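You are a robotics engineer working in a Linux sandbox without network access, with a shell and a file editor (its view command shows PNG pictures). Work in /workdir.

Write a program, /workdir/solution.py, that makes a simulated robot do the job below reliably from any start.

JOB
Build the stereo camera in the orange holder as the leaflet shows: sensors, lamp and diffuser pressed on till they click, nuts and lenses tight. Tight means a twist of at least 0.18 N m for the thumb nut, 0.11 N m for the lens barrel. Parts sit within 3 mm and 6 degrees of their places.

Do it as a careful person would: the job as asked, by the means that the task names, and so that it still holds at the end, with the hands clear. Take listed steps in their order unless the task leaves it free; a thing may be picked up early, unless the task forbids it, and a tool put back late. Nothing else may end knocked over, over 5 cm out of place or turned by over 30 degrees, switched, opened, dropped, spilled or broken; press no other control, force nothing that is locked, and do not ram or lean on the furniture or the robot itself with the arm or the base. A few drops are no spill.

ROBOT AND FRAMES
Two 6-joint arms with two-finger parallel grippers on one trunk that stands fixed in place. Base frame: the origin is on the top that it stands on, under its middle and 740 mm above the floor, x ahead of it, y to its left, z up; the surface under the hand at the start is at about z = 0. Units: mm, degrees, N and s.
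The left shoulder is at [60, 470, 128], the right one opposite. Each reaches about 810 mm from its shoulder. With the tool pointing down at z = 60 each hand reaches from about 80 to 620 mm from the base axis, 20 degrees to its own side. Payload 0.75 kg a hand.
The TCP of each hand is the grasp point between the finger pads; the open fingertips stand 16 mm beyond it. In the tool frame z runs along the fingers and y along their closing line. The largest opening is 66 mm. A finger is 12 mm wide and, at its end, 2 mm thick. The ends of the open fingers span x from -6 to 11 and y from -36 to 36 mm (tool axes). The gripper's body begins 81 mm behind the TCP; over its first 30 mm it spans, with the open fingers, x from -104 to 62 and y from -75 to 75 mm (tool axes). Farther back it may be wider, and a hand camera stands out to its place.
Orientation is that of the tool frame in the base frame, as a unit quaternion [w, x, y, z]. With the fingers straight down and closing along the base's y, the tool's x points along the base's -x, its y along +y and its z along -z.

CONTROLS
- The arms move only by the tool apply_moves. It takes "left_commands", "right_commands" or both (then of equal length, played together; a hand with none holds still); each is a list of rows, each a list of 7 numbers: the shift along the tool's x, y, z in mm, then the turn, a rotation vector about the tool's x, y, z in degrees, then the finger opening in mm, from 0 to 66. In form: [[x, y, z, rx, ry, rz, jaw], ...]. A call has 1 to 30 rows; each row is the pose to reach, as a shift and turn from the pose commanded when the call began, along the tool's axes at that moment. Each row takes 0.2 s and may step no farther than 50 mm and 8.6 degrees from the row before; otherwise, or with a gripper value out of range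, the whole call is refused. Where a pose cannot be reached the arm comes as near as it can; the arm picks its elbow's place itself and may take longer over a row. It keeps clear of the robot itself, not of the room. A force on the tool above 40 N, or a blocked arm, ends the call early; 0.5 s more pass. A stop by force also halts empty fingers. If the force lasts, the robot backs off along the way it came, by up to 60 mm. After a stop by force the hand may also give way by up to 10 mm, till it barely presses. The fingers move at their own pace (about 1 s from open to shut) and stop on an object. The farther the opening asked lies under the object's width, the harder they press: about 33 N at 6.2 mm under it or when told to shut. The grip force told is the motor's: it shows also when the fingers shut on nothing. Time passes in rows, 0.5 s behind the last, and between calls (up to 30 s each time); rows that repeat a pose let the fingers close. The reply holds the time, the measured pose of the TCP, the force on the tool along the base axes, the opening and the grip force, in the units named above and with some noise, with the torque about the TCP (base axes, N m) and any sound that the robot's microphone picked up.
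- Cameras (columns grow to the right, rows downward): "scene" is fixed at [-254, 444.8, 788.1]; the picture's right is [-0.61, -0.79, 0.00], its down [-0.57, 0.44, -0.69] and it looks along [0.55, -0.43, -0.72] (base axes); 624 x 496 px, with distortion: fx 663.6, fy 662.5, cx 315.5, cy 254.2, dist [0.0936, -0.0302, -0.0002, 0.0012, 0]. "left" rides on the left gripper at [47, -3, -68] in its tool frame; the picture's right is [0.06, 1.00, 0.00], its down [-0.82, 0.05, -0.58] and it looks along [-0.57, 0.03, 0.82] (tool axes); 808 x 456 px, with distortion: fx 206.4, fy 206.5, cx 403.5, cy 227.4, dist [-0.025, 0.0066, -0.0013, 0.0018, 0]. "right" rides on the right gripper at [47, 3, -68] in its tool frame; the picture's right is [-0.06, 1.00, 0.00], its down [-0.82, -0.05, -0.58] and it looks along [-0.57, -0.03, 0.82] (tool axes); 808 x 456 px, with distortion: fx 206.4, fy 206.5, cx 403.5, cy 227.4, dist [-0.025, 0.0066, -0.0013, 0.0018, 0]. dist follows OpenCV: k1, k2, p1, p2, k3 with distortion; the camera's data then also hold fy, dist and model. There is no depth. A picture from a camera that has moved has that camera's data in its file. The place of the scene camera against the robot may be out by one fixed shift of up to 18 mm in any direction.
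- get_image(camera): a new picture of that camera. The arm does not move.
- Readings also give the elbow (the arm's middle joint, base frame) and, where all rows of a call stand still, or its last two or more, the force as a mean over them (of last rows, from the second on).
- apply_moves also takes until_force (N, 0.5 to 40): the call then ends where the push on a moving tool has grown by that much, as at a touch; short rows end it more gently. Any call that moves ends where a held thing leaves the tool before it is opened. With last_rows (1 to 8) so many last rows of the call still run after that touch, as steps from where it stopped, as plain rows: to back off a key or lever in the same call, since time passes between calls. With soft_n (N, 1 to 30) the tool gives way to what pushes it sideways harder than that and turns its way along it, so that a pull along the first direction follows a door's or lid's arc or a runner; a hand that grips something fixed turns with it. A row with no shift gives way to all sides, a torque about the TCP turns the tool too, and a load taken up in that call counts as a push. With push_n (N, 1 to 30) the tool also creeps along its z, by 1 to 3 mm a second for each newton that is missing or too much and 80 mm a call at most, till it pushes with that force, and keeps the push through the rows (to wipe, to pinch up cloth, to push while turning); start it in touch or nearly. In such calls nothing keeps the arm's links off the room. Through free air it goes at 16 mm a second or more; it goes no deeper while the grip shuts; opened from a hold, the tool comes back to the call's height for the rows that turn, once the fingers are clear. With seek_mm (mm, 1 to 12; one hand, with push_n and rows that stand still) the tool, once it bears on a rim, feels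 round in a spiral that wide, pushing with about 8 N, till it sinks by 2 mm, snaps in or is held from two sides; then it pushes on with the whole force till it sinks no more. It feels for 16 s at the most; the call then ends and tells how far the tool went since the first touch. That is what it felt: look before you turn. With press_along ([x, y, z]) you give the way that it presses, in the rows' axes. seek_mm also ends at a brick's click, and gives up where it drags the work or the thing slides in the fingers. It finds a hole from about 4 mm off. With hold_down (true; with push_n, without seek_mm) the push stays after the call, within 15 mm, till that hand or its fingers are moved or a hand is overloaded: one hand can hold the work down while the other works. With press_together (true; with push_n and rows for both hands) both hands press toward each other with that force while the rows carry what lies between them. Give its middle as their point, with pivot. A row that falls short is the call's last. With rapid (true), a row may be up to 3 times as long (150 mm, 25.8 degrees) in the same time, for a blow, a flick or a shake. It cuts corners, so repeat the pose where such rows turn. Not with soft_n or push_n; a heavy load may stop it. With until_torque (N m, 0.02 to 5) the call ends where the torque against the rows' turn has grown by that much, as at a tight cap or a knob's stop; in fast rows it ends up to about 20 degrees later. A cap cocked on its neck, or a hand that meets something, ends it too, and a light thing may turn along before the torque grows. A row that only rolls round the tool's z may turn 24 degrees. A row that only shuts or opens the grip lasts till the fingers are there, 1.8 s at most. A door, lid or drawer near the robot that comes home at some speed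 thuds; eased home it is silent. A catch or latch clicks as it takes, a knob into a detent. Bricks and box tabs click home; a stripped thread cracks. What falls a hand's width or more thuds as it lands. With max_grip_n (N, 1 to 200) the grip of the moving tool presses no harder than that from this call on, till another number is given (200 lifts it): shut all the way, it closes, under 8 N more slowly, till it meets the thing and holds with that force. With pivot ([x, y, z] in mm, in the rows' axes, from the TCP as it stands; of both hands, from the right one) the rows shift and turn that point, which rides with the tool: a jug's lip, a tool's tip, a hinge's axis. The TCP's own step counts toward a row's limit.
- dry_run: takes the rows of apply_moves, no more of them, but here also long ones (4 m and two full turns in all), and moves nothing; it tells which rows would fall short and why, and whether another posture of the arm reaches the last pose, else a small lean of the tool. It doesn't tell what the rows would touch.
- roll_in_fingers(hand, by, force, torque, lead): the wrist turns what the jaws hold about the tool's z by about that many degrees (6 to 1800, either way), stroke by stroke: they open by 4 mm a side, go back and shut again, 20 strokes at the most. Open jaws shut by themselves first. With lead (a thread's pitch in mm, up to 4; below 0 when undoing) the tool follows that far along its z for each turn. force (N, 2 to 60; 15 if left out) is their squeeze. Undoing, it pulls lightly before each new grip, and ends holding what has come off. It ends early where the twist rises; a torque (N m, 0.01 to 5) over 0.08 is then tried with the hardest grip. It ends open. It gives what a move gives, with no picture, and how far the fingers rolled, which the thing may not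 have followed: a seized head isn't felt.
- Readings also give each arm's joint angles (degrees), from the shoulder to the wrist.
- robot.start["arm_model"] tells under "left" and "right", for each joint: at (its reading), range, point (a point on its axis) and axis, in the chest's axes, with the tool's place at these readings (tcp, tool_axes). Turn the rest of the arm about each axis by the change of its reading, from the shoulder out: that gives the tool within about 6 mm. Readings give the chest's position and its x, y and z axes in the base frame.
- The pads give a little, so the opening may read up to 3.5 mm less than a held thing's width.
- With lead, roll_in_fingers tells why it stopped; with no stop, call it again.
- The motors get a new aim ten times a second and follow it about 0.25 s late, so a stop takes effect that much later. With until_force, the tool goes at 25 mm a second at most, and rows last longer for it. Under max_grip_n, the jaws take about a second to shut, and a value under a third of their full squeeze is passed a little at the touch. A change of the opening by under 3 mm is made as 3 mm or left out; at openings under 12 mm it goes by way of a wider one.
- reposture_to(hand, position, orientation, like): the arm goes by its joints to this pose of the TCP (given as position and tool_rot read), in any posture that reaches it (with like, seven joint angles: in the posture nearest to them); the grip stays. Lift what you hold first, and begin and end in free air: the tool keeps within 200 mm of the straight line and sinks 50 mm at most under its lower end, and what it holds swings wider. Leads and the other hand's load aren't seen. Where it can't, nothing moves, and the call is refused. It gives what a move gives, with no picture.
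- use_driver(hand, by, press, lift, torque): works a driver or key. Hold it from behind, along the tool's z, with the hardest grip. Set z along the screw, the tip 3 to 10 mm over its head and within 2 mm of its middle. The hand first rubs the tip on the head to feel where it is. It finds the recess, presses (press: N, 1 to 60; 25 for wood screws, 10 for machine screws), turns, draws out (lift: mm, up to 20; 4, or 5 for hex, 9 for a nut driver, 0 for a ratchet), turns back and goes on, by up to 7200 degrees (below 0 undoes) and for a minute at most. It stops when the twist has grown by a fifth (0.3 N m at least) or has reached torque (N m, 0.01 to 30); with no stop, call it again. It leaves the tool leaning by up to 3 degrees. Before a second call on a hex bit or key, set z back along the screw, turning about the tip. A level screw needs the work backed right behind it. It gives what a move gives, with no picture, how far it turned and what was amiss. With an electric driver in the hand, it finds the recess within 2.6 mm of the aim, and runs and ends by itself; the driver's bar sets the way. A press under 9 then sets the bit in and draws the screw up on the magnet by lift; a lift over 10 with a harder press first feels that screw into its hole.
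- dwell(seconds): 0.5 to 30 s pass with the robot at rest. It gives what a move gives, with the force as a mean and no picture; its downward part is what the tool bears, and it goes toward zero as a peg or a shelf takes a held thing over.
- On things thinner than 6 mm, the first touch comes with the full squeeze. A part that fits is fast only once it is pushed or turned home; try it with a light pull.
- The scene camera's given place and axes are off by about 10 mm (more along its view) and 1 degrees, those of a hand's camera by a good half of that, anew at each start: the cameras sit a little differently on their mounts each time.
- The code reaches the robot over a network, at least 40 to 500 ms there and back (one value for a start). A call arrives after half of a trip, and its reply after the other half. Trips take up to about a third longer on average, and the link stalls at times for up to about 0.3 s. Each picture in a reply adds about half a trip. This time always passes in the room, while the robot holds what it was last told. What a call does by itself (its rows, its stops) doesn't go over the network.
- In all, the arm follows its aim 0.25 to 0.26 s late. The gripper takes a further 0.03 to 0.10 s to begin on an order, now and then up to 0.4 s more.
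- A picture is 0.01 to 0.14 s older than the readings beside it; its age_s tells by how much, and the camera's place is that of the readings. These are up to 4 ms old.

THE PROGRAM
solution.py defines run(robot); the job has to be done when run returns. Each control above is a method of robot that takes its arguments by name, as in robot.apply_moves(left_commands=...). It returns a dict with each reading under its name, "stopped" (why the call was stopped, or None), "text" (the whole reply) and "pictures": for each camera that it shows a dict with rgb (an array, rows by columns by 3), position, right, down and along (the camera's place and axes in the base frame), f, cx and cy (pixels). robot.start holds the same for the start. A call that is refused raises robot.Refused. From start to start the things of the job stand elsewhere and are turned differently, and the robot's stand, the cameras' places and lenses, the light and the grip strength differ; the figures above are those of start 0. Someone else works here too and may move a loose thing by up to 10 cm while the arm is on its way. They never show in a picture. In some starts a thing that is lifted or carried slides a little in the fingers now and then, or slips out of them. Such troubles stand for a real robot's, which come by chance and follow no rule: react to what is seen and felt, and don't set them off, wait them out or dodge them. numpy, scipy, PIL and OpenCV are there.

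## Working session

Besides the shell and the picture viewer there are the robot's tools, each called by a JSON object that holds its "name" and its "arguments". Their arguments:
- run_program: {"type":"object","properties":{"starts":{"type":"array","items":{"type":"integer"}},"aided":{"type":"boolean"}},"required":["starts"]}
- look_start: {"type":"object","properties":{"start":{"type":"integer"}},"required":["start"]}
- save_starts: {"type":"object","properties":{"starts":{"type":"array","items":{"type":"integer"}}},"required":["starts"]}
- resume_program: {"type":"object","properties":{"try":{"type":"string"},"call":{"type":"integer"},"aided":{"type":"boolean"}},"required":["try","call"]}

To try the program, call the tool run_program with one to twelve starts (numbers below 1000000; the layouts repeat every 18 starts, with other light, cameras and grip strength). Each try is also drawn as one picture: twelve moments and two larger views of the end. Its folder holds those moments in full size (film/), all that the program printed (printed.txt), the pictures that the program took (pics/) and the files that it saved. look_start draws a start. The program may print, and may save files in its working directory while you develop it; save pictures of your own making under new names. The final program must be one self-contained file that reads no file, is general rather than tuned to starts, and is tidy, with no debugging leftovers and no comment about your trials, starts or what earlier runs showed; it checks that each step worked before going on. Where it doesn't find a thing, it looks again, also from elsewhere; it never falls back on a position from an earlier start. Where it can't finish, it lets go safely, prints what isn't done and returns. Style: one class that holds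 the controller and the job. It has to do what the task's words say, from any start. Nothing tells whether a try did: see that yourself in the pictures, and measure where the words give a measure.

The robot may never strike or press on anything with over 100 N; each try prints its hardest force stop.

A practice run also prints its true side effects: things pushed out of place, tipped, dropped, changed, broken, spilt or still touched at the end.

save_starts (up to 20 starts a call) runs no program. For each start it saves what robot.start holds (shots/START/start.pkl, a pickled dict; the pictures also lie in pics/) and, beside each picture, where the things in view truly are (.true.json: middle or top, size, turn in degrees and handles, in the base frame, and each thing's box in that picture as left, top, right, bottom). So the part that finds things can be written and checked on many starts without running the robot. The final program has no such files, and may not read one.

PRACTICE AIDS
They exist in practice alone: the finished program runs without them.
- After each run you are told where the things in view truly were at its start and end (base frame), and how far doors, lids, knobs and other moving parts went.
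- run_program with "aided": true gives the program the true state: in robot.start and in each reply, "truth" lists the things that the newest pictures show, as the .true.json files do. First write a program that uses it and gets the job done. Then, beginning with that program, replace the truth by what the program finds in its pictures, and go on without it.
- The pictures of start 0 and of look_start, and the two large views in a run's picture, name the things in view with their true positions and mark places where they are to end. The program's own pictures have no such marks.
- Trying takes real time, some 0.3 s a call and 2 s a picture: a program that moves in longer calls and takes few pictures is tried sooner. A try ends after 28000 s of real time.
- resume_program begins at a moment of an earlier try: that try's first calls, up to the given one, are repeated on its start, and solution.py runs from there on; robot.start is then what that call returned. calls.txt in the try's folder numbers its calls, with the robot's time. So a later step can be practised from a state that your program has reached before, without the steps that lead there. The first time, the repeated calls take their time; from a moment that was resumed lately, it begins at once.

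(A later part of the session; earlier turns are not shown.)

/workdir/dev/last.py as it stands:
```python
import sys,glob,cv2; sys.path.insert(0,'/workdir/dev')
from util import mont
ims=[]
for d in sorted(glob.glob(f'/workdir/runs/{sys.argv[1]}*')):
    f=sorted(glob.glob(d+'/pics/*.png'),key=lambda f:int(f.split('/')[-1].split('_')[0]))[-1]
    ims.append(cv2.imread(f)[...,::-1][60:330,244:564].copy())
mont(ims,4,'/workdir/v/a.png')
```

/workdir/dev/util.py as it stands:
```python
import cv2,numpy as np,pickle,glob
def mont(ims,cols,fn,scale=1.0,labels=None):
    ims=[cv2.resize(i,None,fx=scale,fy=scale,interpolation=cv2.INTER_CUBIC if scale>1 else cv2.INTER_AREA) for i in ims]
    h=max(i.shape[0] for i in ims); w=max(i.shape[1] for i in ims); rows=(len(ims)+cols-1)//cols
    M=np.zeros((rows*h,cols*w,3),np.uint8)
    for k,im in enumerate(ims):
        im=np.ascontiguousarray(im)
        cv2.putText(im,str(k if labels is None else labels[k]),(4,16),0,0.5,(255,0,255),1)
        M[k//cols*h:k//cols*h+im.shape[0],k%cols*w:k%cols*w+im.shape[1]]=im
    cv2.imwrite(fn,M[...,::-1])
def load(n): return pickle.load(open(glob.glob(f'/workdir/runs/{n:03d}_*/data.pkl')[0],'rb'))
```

View /workdir/v/a.png

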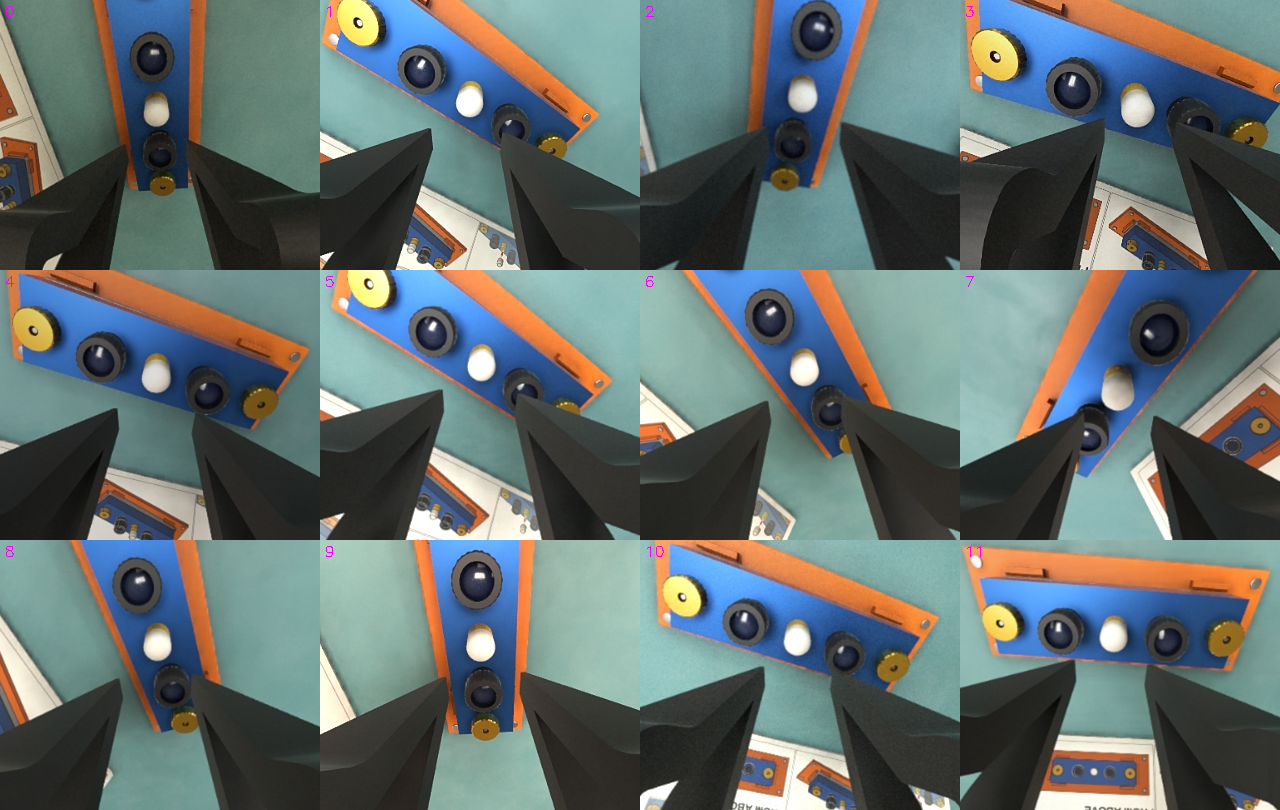

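View /workdir/runs/061_start185/film.png

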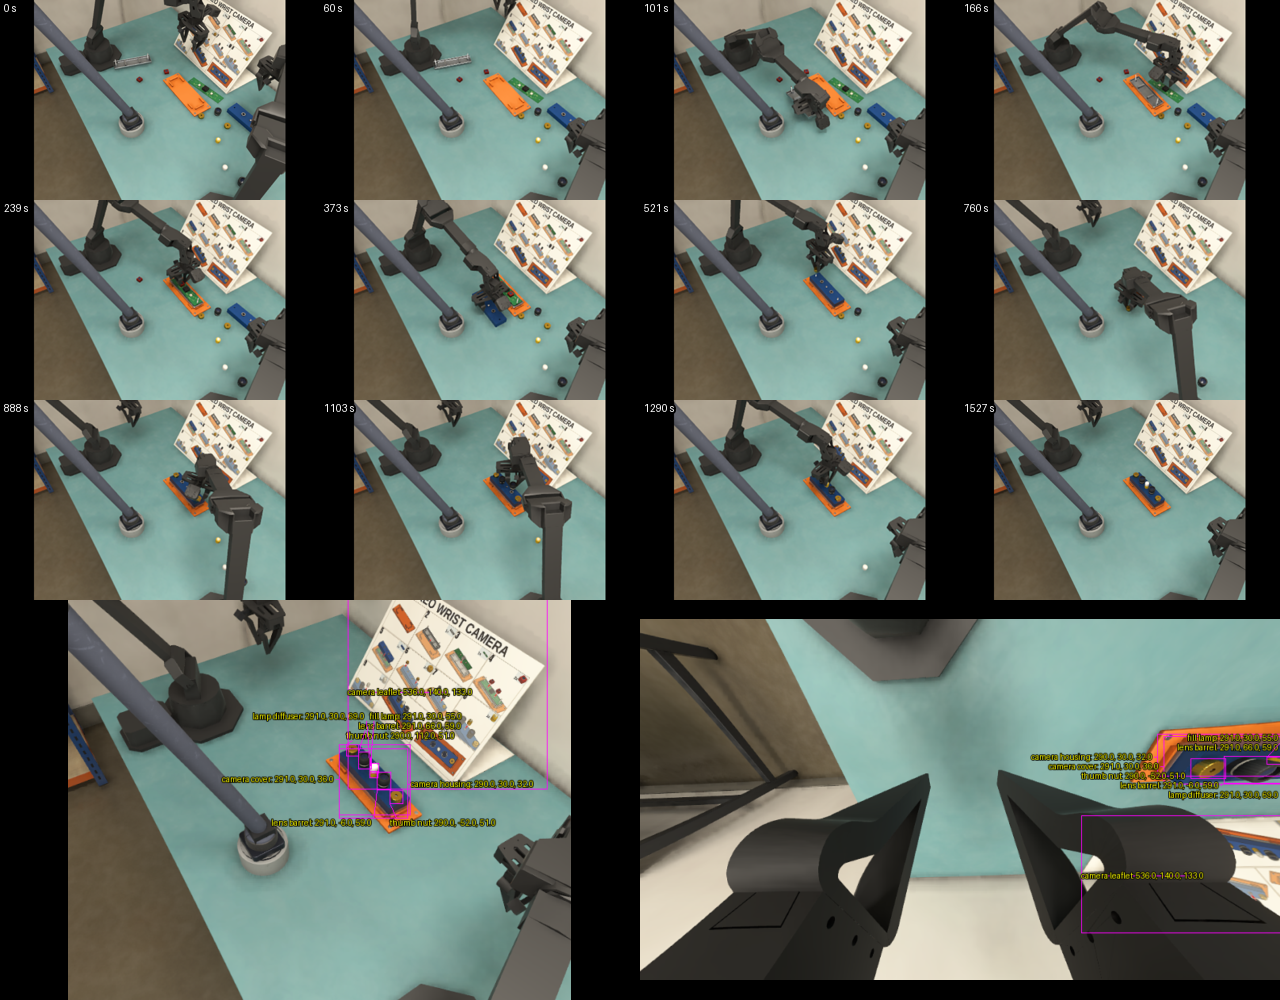

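```bash
cd /workdir; cat dev/twist.py | head -40; grep -n "until_torque" runs/061_start174/calls.txt | head -5 | cut -c1-400
```

```text
import glob,re,sys,numpy as np
res={'nut':[], 'lens':[]}
def T(l): return [tuple(map(float,m)) for m in re.findall(r'\[(-?\d+), (-?\d+)\]z(-?[\d.]+) (-?[\d.]+) t',l)]
for pat in sys.argv[1:]:
  for d in sorted(glob.glob(f'/workdir/runs/{pat}*')):
    free=[]; pend=None; last=[]
    for l in open(d+'/log.txt'):
        w=l.split()
        if 'MARK high' in l: kind=w[-1]; free=[]; pend=None
        if len(w)>5 and w[2]=='stroke' and w[4]=='True': free.append(float(w[5]))
        if len(w)>5 and w[2]=='stroke' and w[4]=='False' and free: st=round(float(w[5])-np.median(free[-3:]),2)
        if len(w)>2 and w[2]=='truth':
            if pend:
                dd=[(a[3]-b[3]+180)%360-180 for a in last for b in T(l) if abs(a[0]-b[0])+abs(a[1]-b[1])<6 and a[2]>30]
                if dd: res[kind].append((pend[0],pend[1],int(max(dd,key=abs)),st,pend[2],d[-3:]))
                pend=None
            last=T(l)
        if len(w)>5 and w[2]=='tighten' and w[3]=='True' and free: pend=(round(float(w[6])-np.median(free[-3:]),2),int(w[5]),int(float(l.split(' g')[-1])))
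for k,v in res.items():
    v.sort(); print(k,len(v),'(growth, wrist, part, stroke growth, grip)'); print(*[' '.join(map(str,x)) for x in v[:10]+v[30:36]+v[-4:]],sep=' | ')
    print(' part turn',np.percentile([x[2] for x in v],[0,25,50,75,100]),' wrist-part',np.percentile([x[1]-x[2] for x in v],[0,10,25,50,75,100]))
```

{"name": "run_program", "arguments": {"starts": [186,187,188,189,190,191,192,193,194,195,196,197]}}

```text
start 186: the program ran to its end; ended at 954 s after 507 calls; force stops 0; side effects: none; picture: runs/062_start186/film.png
truly, at the start (base frame, mm): camera housing middle [96.0, 197.0, 24.0], turned 67.0 degrees; camera board middle [312.0, 215.0, 8.0], turned -123.0 degrees; camera cover middle [497.0, -325.0, 15.0], turned 175.0 degrees; image sensor middle [504.0, 268.0, 7.0], turned -157.0 degrees; thumb nut middle [423.0, 8.0, 6.0], turned -178.0 degrees; lens barrel middle [237.0, -223.0, 14.0], turned 4.0 degrees; image sensor middle [529.0, 357.0, 7.0], turned -120.0 degrees; thumb nut middle [300.0, -338.0, 6.0], turned -153.0 degrees; lens barrel middle [445.0, -398.0, 14.0], turned -80.0 degrees; fill lamp middle [275.0, -129.0, 11.0], turned 85.0 degrees; lamp diffuser middle [271.0, -172.0, 8.0], turned 3.0 degrees; camera leaflet middle [570.0, -8.0, 133.0], turned -91.0 degrees
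truly, at the end (base frame, mm): camera housing middle [340.0, -21.0, 32.0], turned 90.0 degrees; camera cover middle [340.0, -20.0, 36.0], turned -90.0 degrees; image sensor middle [339.0, 16.0, 33.0], turned 180.0 degrees; thumb nut middle [340.0, 61.0, 51.0], turned 163.0 degrees; lens barrel middle [339.0, -56.0, 59.0], turned 62.0 degrees; thumb nut middle [339.0, -103.0, 51.0], turned -164.0 degrees; lens barrel middle [340.0, 16.0, 59.0], turned 98.0 degrees; fill lamp middle [340.0, -20.0, 55.0], turned 138.0 degrees; lamp diffuser middle [339.0, -20.0, 69.0], turned 6.0 degrees
The camera is built.

start 187: the program ran to its end; ended at 1105 s after 561 calls; force stops 0; side effects: none; picture: runs/062_start187/film.png
truly, at the start (base frame, mm): camera housing middle [199.0, 208.0, 24.0], turned -115.0 degrees; camera board middle [358.0, 399.0, 8.0], turned -126.0 degrees; camera cover middle [235.0, -4.0, 15.0], turned 133.0 degrees; image sensor middle [578.0, 352.0, 7.0], turned -36.0 degrees; thumb nut middle [399.0, -46.0, 6.0], turned -96.0 degrees; lens barrel middle [153.0, -223.0, 14.0], turned 83.0 degrees; image sensor middle [512.0, 444.0, 7.0], turned -15.0 degrees; thumb nut middle [321.0, 159.0, 6.0], turned 94.0 degrees; lens barrel middle [450.0, 98.0, 14.0], turned -44.0 degrees; fill lamp middle [436.0, -102.0, 11.0], turned -59.0 degrees; lamp diffuser middle [465.0, -321.0, 8.0], turned -148.0 degrees; camera leaflet middle [628.0, 68.0, 133.0], turned -92.0 degrees
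truly, at the end (base frame, mm): camera housing middle [390.0, 130.0, 32.0], turned -90.0 degrees; camera cover middle [391.0, 130.0, 36.0], turned 90.0 degrees; thumb nut middle [390.0, 48.0, 51.0], turned -72.0 degrees; lens barrel middle [391.0, 94.0, 59.0], turned 71.0 degrees; thumb nut middle [390.0, 212.0, 51.0], turned 86.0 degrees; lens barrel middle [391.0, 166.0, 59.0], turned -76.0 degrees; fill lamp middle [391.0, 130.0, 55.0], turned -81.0 degrees; lamp diffuser middle [391.0, 130.0, 69.0], turned -68.0 degrees
A cover slipped out of the fingers.
A lens slipped out of the fingers.
The camera is built.

start 188: the program ran to its end; ended at 1197 s after 583 calls; force stops 0; side effects: none; picture: runs/062_start188/film.png
truly, at the start (base frame, mm): camera housing middle [186.0, 291.0, 24.0], turned -11.0 degrees; camera board middle [403.0, 432.0, 8.0], turned 8.0 degrees; camera cover middle [535.0, -363.0, 15.0], turned -63.0 degrees; image sensor middle [281.0, 202.0, 7.0], turned 30.0 degrees; thumb nut middle [437.0, -181.0, 6.0], turned -22.0 degrees; lens barrel middle [465.0, -23.0, 14.0], turned -139.0 degrees; image sensor middle [327.0, 70.0, 7.0], turned 141.0 degrees; thumb nut middle [333.0, -360.0, 6.0], turned 91.0 degrees; lens barrel middle [317.0, -157.0, 14.0], turned -80.0 degrees; fill lamp middle [335.0, -66.0, 11.0], turned 151.0 degrees; lamp diffuser middle [209.0, -177.0, 8.0], turned 106.0 degrees; camera leaflet middle [614.0, 7.0, 133.0], turned -86.0 degrees
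truly, at the end (base frame, mm): camera housing middle [389.0, 30.0, 32.0], turned -90.0 degrees; camera cover middle [390.0, 30.0, 36.0], turned 90.0 degrees; thumb nut middle [389.0, -52.0, 51.0], turned -23.0 degrees; lens barrel middle [390.0, -6.0, 59.0], turned -67.0 degrees; thumb nut middle [389.0, 112.0, 51.0], turned 171.0 degrees; lens barrel middle [390.0, 66.0, 59.0], turned -31.0 degrees; fill lamp middle [390.0, 30.0, 55.0], turned 127.0 degrees; lamp diffuser middle [390.0, 30.0, 69.0], turned 119.0 degrees
The camera is built.

start 189: the program ran to its end; ended at 999 s after 502 calls; force stops 0; side effects: none; picture: runs/062_start189/film.png
truly, at the start (base frame, mm): camera housing middle [322.0, 379.0, 24.0], turned -61.0 degrees; camera board middle [51.0, 205.0, 8.0], turned 54.0 degrees; camera cover middle [274.0, -191.0, 15.0], turned -123.0 degrees; image sensor middle [470.0, 519.0, 7.0], turned 128.0 degrees; thumb nut middle [47.0, -162.0, 6.0], turned -163.0 degrees; lens barrel middle [113.0, -89.0, 14.0], turned -174.0 degrees; image sensor middle [219.0, 166.0, 7.0], turned -111.0 degrees; thumb nut middle [179.0, 51.0, 6.0], turned -178.0 degrees; lens barrel middle [232.0, 92.0, 14.0], turned 90.0 degrees; fill lamp middle [124.0, 80.0, 11.0], turned -35.0 degrees; lamp diffuser middle [145.0, -257.0, 8.0], turned -153.0 degrees; camera leaflet middle [539.0, 130.0, 133.0], turned -90.0 degrees
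truly, at the end (base frame, mm): camera housing middle [291.0, 130.0, 32.0], turned -90.0 degrees; camera cover middle [291.0, 129.0, 36.0], turned 90.0 degrees; thumb nut middle [291.0, 48.0, 51.0], turned 153.0 degrees; lens barrel middle [291.0, 93.0, 59.0], turned 178.0 degrees; thumb nut middle [291.0, 212.0, 51.0], turned -160.0 degrees; lens barrel middle [291.0, 165.0, 59.0], turned 43.0 degrees; fill lamp middle [291.0, 129.0, 55.0], turned 0.0 degrees; lamp diffuser middle [291.0, 129.0, 69.0], turned -124.0 degrees; camera leaflet middle [539.0, 130.0, 133.0], turned -90.0 degrees
The camera is built.

start 190: the program ran to its end; ended at 1075 s after 538 calls; force stops 0; side effects: none; picture: runs/062_start190/film.png
truly, at the start (base frame, mm): camera housing middle [120.0, 219.0, 24.0], turned -133.0 degrees; camera board middle [152.0, -36.0, 8.0], turned -175.0 degrees; camera cover middle [389.0, -233.0, 15.0], turned -88.0 degrees; image sensor middle [272.0, 345.0, 7.0], turned -80.0 degrees; thumb nut middle [364.0, 45.0, 6.0], turned -101.0 degrees; lens barrel middle [302.0, -354.0, 14.0], turned -41.0 degrees; image sensor middle [389.0, 219.0, 7.0], turned 11.0 degrees; thumb nut middle [289.0, -290.0, 6.0], turned -2.0 degrees; lens barrel middle [255.0, -209.0, 14.0], turned 34.0 degrees; fill lamp middle [171.0, -227.0, 11.0], turned -103.0 degrees; lamp diffuser middle [319.0, -164.0, 8.0], turned -78.0 degrees; camera leaflet middle [539.0, 30.0, 133.0], turned -90.0 degrees
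truly, at the end (base frame, mm): camera housing middle [290.0, 30.0, 32.0], turned -90.0 degrees; camera cover middle [290.0, 30.0, 36.0], turned -90.0 degrees; thumb nut middle [290.0, 112.0, 51.0], turned -124.0 degrees; lens barrel middle [290.0, -6.0, 59.0], turned 9.0 degrees; thumb nut middle [290.0, -52.0, 51.0], turned -7.0 degrees; lens barrel middle [290.0, 66.0, 59.0], turned -13.0 degrees; fill lamp middle [290.0, 30.0, 55.0], turned -142.0 degrees; lamp diffuser middle [290.0, 30.0, 69.0], turned -47.0 degrees
The camera is built.

start 191: the program ran to its end; ended at 1277 s after 619 calls; force stops 0; side effects: none; picture: runs/062_start191/film.png
truly, at the start (base frame, mm): camera housing middle [83.0, 328.0, 24.0], turned -173.0 degrees; camera board middle [260.0, 427.0, 8.0], turned 112.0 degrees; camera cover middle [391.0, -186.0, 15.0], turned -157.0 degrees; image sensor middle [375.0, 469.0, 7.0], turned -152.0 degrees; thumb nut middle [239.0, -272.0, 6.0], turned 71.0 degrees; lens barrel middle [174.0, -226.0, 14.0], turned 133.0 degrees; image sensor middle [150.0, 159.0, 7.0], turned -44.0 degrees; thumb nut middle [267.0, -29.0, 6.0], turned 50.0 degrees; lens barrel middle [140.0, 63.0, 14.0], turned 33.0 degrees; fill lamp middle [4.0, -150.0, 11.0], turned -120.0 degrees; lamp diffuser middle [155.0, -8.0, 8.0], turned -169.0 degrees; camera leaflet middle [464.0, 134.0, 133.0], turned -93.0 degrees
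truly, at the end (base frame, mm): camera housing middle [240.0, 130.0, 32.0], turned -90.0 degrees; camera cover middle [240.0, 130.0, 36.0], turned -90.0 degrees; thumb nut middle [240.0, 48.0, 51.0], turned 85.0 degrees; lens barrel middle [240.0, 94.0, 59.0], turned 98.0 degrees; thumb nut middle [240.0, 212.0, 51.0], turned 76.0 degrees; lens barrel middle [240.0, 166.0, 59.0], turned -47.0 degrees; fill lamp middle [240.0, 130.0, 55.0], turned -139.0 degrees; lamp diffuser middle [240.0, 130.0, 69.0], turned -161.0 degrees; camera leaflet middle [464.0, 134.0, 133.0], turned -93.0 degrees
A housing slid in the fingers.
A sensor slid in the fingers.
A nut slid in the fingers.
A nut slid in the fingers.
A lamp slid in the fingers.
The camera is built.

start 192: the program ran to its end; ended at 1008 s after 521 calls; force stops 0; side effects: none; picture: runs/062_start192/film.png
truly, at the start (base frame, mm): camera housing middle [269.0, 44.0, 24.0], turned 96.0 degrees; camera board middle [391.0, 308.0, 8.0], turned 44.0 degrees; camera cover middle [555.0, -321.0, 15.0], turned -23.0 degrees; image sensor middle [473.0, 83.0, 7.0], turned -3.0 degrees; thumb nut middle [149.0, -57.0, 6.0], turned 167.0 degrees; lens barrel middle [461.0, -73.0, 14.0], turned -44.0 degrees; image sensor middle [161.0, 125.0, 7.0], turned -111.0 degrees; thumb nut middle [234.0, -440.0, 6.0], turned 152.0 degrees; lens barrel middle [178.0, -246.0, 14.0], turned -63.0 degrees; fill lamp middle [374.0, -326.0, 11.0], turned 55.0 degrees; lamp diffuser middle [386.0, -178.0, 8.0], turned 157.0 degrees; camera leaflet middle [612.0, 43.0, 133.0], turned -92.0 degrees
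truly, at the end (base frame, mm): camera housing middle [389.0, -21.0, 32.0], turned 90.0 degrees; camera cover middle [390.0, -20.0, 36.0], turned 90.0 degrees; thumb nut middle [389.0, 61.0, 51.0], turned -172.0 degrees; lens barrel middle [390.0, -56.0, 59.0], turned 3.0 degrees; thumb nut middle [389.0, -103.0, 51.0], turned 156.0 degrees; lens barrel middle [390.0, 16.0, 59.0], turned -11.0 degrees; fill lamp middle [390.0, -20.0, 55.0], turned 131.0 degrees; lamp diffuser middle [390.0, -20.0, 69.0], turned 163.0 degrees
The camera is built.

start 193: the program ran to its end; ended at 1021 s after 517 calls; force stops 0; side effects: none; picture: runs/062_start193/film.png
truly, at the start (base frame, mm): camera housing middle [477.0, 365.0, 24.0], turned 36.0 degrees; camera board middle [153.0, 69.0, 8.0], turned 40.0 degrees; camera cover middle [344.0, -206.0, 15.0], turned 83.0 degrees; image sensor middle [106.0, 276.0, 7.0], turned -146.0 degrees; thumb nut middle [407.0, -353.0, 6.0], turned -169.0 degrees; lens barrel middle [80.0, -120.0, 14.0], turned 66.0 degrees; image sensor middle [180.0, 188.0, 7.0], turned -175.0 degrees; thumb nut middle [357.0, 7.0, 6.0], turned -80.0 degrees; lens barrel middle [423.0, -265.0, 14.0], turned 3.0 degrees; fill lamp middle [201.0, -275.0, 11.0], turned 72.0 degrees; lamp diffuser middle [202.0, -101.0, 8.0], turned 82.0 degrees; camera leaflet middle [529.0, 33.0, 133.0], turned -94.0 degrees
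truly, at the end (base frame, mm): camera housing middle [291.0, 29.0, 32.0], turned -90.0 degrees; camera cover middle [290.0, 29.0, 36.0], turned 90.0 degrees; thumb nut middle [291.0, -53.0, 51.0], turned -143.0 degrees; lens barrel middle [290.0, -7.0, 59.0], turned 48.0 degrees; thumb nut middle [291.0, 111.0, 51.0], turned -107.0 degrees; lens barrel middle [290.0, 65.0, 59.0], turned -56.0 degrees; fill lamp middle [290.0, 29.0, 55.0], turned 33.0 degrees; lamp diffuser middle [290.0, 29.0, 69.0], turned 67.0 degrees
The camera is built.

start 194: the program ran to its end; ended at 963 s after 478 calls; force stops 0; side effects: none; picture: runs/062_start194/film.png
truly, at the start (base frame, mm): camera housing middle [45.0, 179.0, 24.0], turned -89.0 degrees; camera board middle [235.0, 359.0, 8.0], turned 16.0 degrees; camera cover middle [330.0, -23.0, 15.0], turned 97.0 degrees; image sensor middle [312.0, 108.0, 7.0], turned 134.0 degrees; thumb nut middle [268.0, -199.0, 6.0], turned -21.0 degrees; lens barrel middle [231.0, -475.0, 14.0], turned -95.0 degrees; image sensor middle [230.0, 189.0, 7.0], turned -45.0 degrees; thumb nut middle [178.0, -34.0, 6.0], turned -30.0 degrees; lens barrel middle [137.0, -355.0, 14.0], turned -50.0 degrees; fill lamp middle [131.0, -190.0, 11.0], turned -59.0 degrees; lamp diffuser middle [343.0, -228.0, 8.0], turned -33.0 degrees; camera leaflet middle [489.0, -20.0, 133.0], turned -90.0 degrees
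truly, at the end (base frame, mm): camera housing middle [240.0, -20.0, 32.0], turned -90.0 degrees; camera cover middle [240.0, -20.0, 36.0], turned 90.0 degrees; thumb nut middle [240.0, -102.0, 51.0], turned -21.0 degrees; lens barrel middle [240.0, 16.0, 59.0], turned -19.0 degrees; image sensor middle [240.0, 16.0, 33.0], turned -90.0 degrees; thumb nut middle [240.0, 62.0, 51.0], turned -50.0 degrees; lens barrel middle [239.0, -56.0, 59.0], turned 65.0 degrees; fill lamp middle [240.0, -20.0, 55.0], turned 1.0 degrees; lamp diffuser middle [240.0, -20.0, 69.0], turned -3.0 degrees
The camera is built.

start 195: the program ran to its end; ended at 1347 s after 583 calls; force stops 0; side effects: none; picture: runs/062_start195/film.png
truly, at the start (base frame, mm): camera housing middle [-4.0, 281.0, 24.0], turned 67.0 degrees; camera board middle [208.0, 363.0, 8.0], turned 64.0 degrees; camera cover middle [485.0, -253.0, 15.0], turned -56.0 degrees; image sensor middle [347.0, 115.0, 7.0], turned -93.0 degrees; thumb nut middle [137.0, 71.0, 6.0], turned -170.0 degrees; lens barrel middle [126.0, -280.0, 14.0], turned 124.0 degrees; image sensor middle [474.0, 427.0, 7.0], turned 67.0 degrees; thumb nut middle [198.0, 74.0, 6.0], turned -119.0 degrees; lens barrel middle [374.0, -246.0, 14.0], turned 154.0 degrees; fill lamp middle [166.0, -9.0, 11.0], turned -106.0 degrees; lamp diffuser middle [329.0, -378.0, 8.0], turned -101.0 degrees; camera leaflet middle [502.0, 132.0, 133.0], turned -99.0 degrees
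truly, at the end (base frame, mm): camera housing middle [290.0, 80.0, 32.0], turned 90.0 degrees; camera cover middle [290.0, 80.0, 36.0], turned -90.0 degrees; thumb nut middle [290.0, 162.0, 51.0], turned -168.0 degrees; lens barrel middle [290.0, 44.0, 59.0], turned 29.0 degrees; thumb nut middle [290.0, -2.0, 51.0], turned -155.0 degrees; lens barrel middle [290.0, 116.0, 59.0], turned 167.0 degrees; fill lamp middle [290.0, 80.0, 55.0], turned -84.0 degrees; lamp diffuser middle [290.0, 80.0, 69.0], turned -26.0 degrees; camera leaflet middle [502.0, 132.0, 133.0], turned -99.0 degrees
A housing slid in the fingers.
A housing slid in the fingers.
A lamp slid in the fingers.
A lamp slid in the fingers.
The camera is built.

start 196: the program ran to its end; ended at 1300 s after 643 calls; force stops 0; side effects: none; picture: runs/062_start196/film.png
truly, at the start (base frame, mm): camera housing middle [200.0, 381.0, 24.0], turned 90.0 degrees; camera board middle [210.0, 78.0, 8.0], turned -14.0 degrees; camera cover middle [393.0, -333.0, 15.0], turned 58.0 degrees; image sensor middle [521.0, 381.0, 7.0], turned -133.0 degrees; thumb nut middle [454.0, 100.0, 6.0], turned -19.0 degrees; lens barrel middle [188.0, -44.0, 14.0], turned 133.0 degrees; image sensor middle [459.0, 367.0, 7.0], turned 5.0 degrees; thumb nut middle [248.0, -303.0, 6.0], turned 93.0 degrees; lens barrel middle [468.0, -19.0, 14.0], turned 162.0 degrees; fill lamp middle [309.0, -79.0, 11.0], turned 69.0 degrees; lamp diffuser middle [473.0, -144.0, 8.0], turned 145.0 degrees; camera leaflet middle [640.0, 34.0, 133.0], turned -91.0 degrees
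truly, at the end (base frame, mm): camera housing middle [390.0, 30.0, 32.0], turned 90.0 degrees; camera cover middle [390.0, 29.0, 36.0], turned 90.0 degrees; thumb nut middle [390.0, 112.0, 51.0], turned -37.0 degrees; lens barrel middle [390.0, -7.0, 59.0], turned 52.0 degrees; thumb nut middle [390.0, -52.0, 51.0], turned 76.0 degrees; lens barrel middle [390.0, 65.0, 59.0], turned 90.0 degrees; fill lamp middle [390.0, 29.0, 55.0], turned 39.0 degrees; lamp diffuser middle [390.0, 29.0, 69.0], turned -160.0 degrees
A nut slipped out of the fingers.
A lamp slid in the fingers.
A lamp slid in the fingers.
The camera is built.

start 197: the program ran to its end; ended at 973 s after 504 calls; force stops 0; side effects: none; picture: runs/062_start197/film.png
truly, at the start (base frame, mm): camera housing middle [215.0, 257.0, 24.0], turned 147.0 degrees; camera board middle [374.0, 335.0, 8.0], turned 93.0 degrees; camera cover middle [596.0, -324.0, 15.0], turned -85.0 degrees; image sensor middle [253.0, 115.0, 7.0], turned -55.0 degrees; thumb nut middle [314.0, -81.0, 6.0], turned 106.0 degrees; lens barrel middle [475.0, -368.0, 14.0], turned 161.0 degrees; image sensor middle [443.0, 268.0, 7.0], turned 51.0 degrees; thumb nut middle [248.0, 2.0, 6.0], turned -44.0 degrees; lens barrel middle [446.0, -156.0, 14.0], turned 88.0 degrees; fill lamp middle [169.0, -24.0, 11.0], turned -122.0 degrees; lamp diffuser middle [100.0, -257.0, 8.0], turned -27.0 degrees; camera leaflet middle [617.0, 49.0, 133.0], turned -91.0 degrees
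truly, at the end (base frame, mm): camera housing middle [390.0, 30.0, 32.0], turned 90.0 degrees; camera cover middle [390.0, 30.0, 36.0], turned -90.0 degrees; thumb nut middle [390.0, -52.0, 51.0], turned 79.0 degrees; lens barrel middle [390.0, -6.0, 59.0], turned -163.0 degrees; thumb nut middle [390.0, 112.0, 51.0], turned -60.0 degrees; lens barrel middle [390.0, 66.0, 59.0], turned 71.0 degrees; fill lamp middle [390.0, 30.0, 55.0], turned -109.0 degrees; lamp diffuser middle [390.0, 30.0, 69.0], turned 2.0 degrees
The camera is built.
```

```bash
cd /workdir; python3 dev/last.py 062; cmp solution.py dev/solution_q2.txt && echo same
```

```text
same
```

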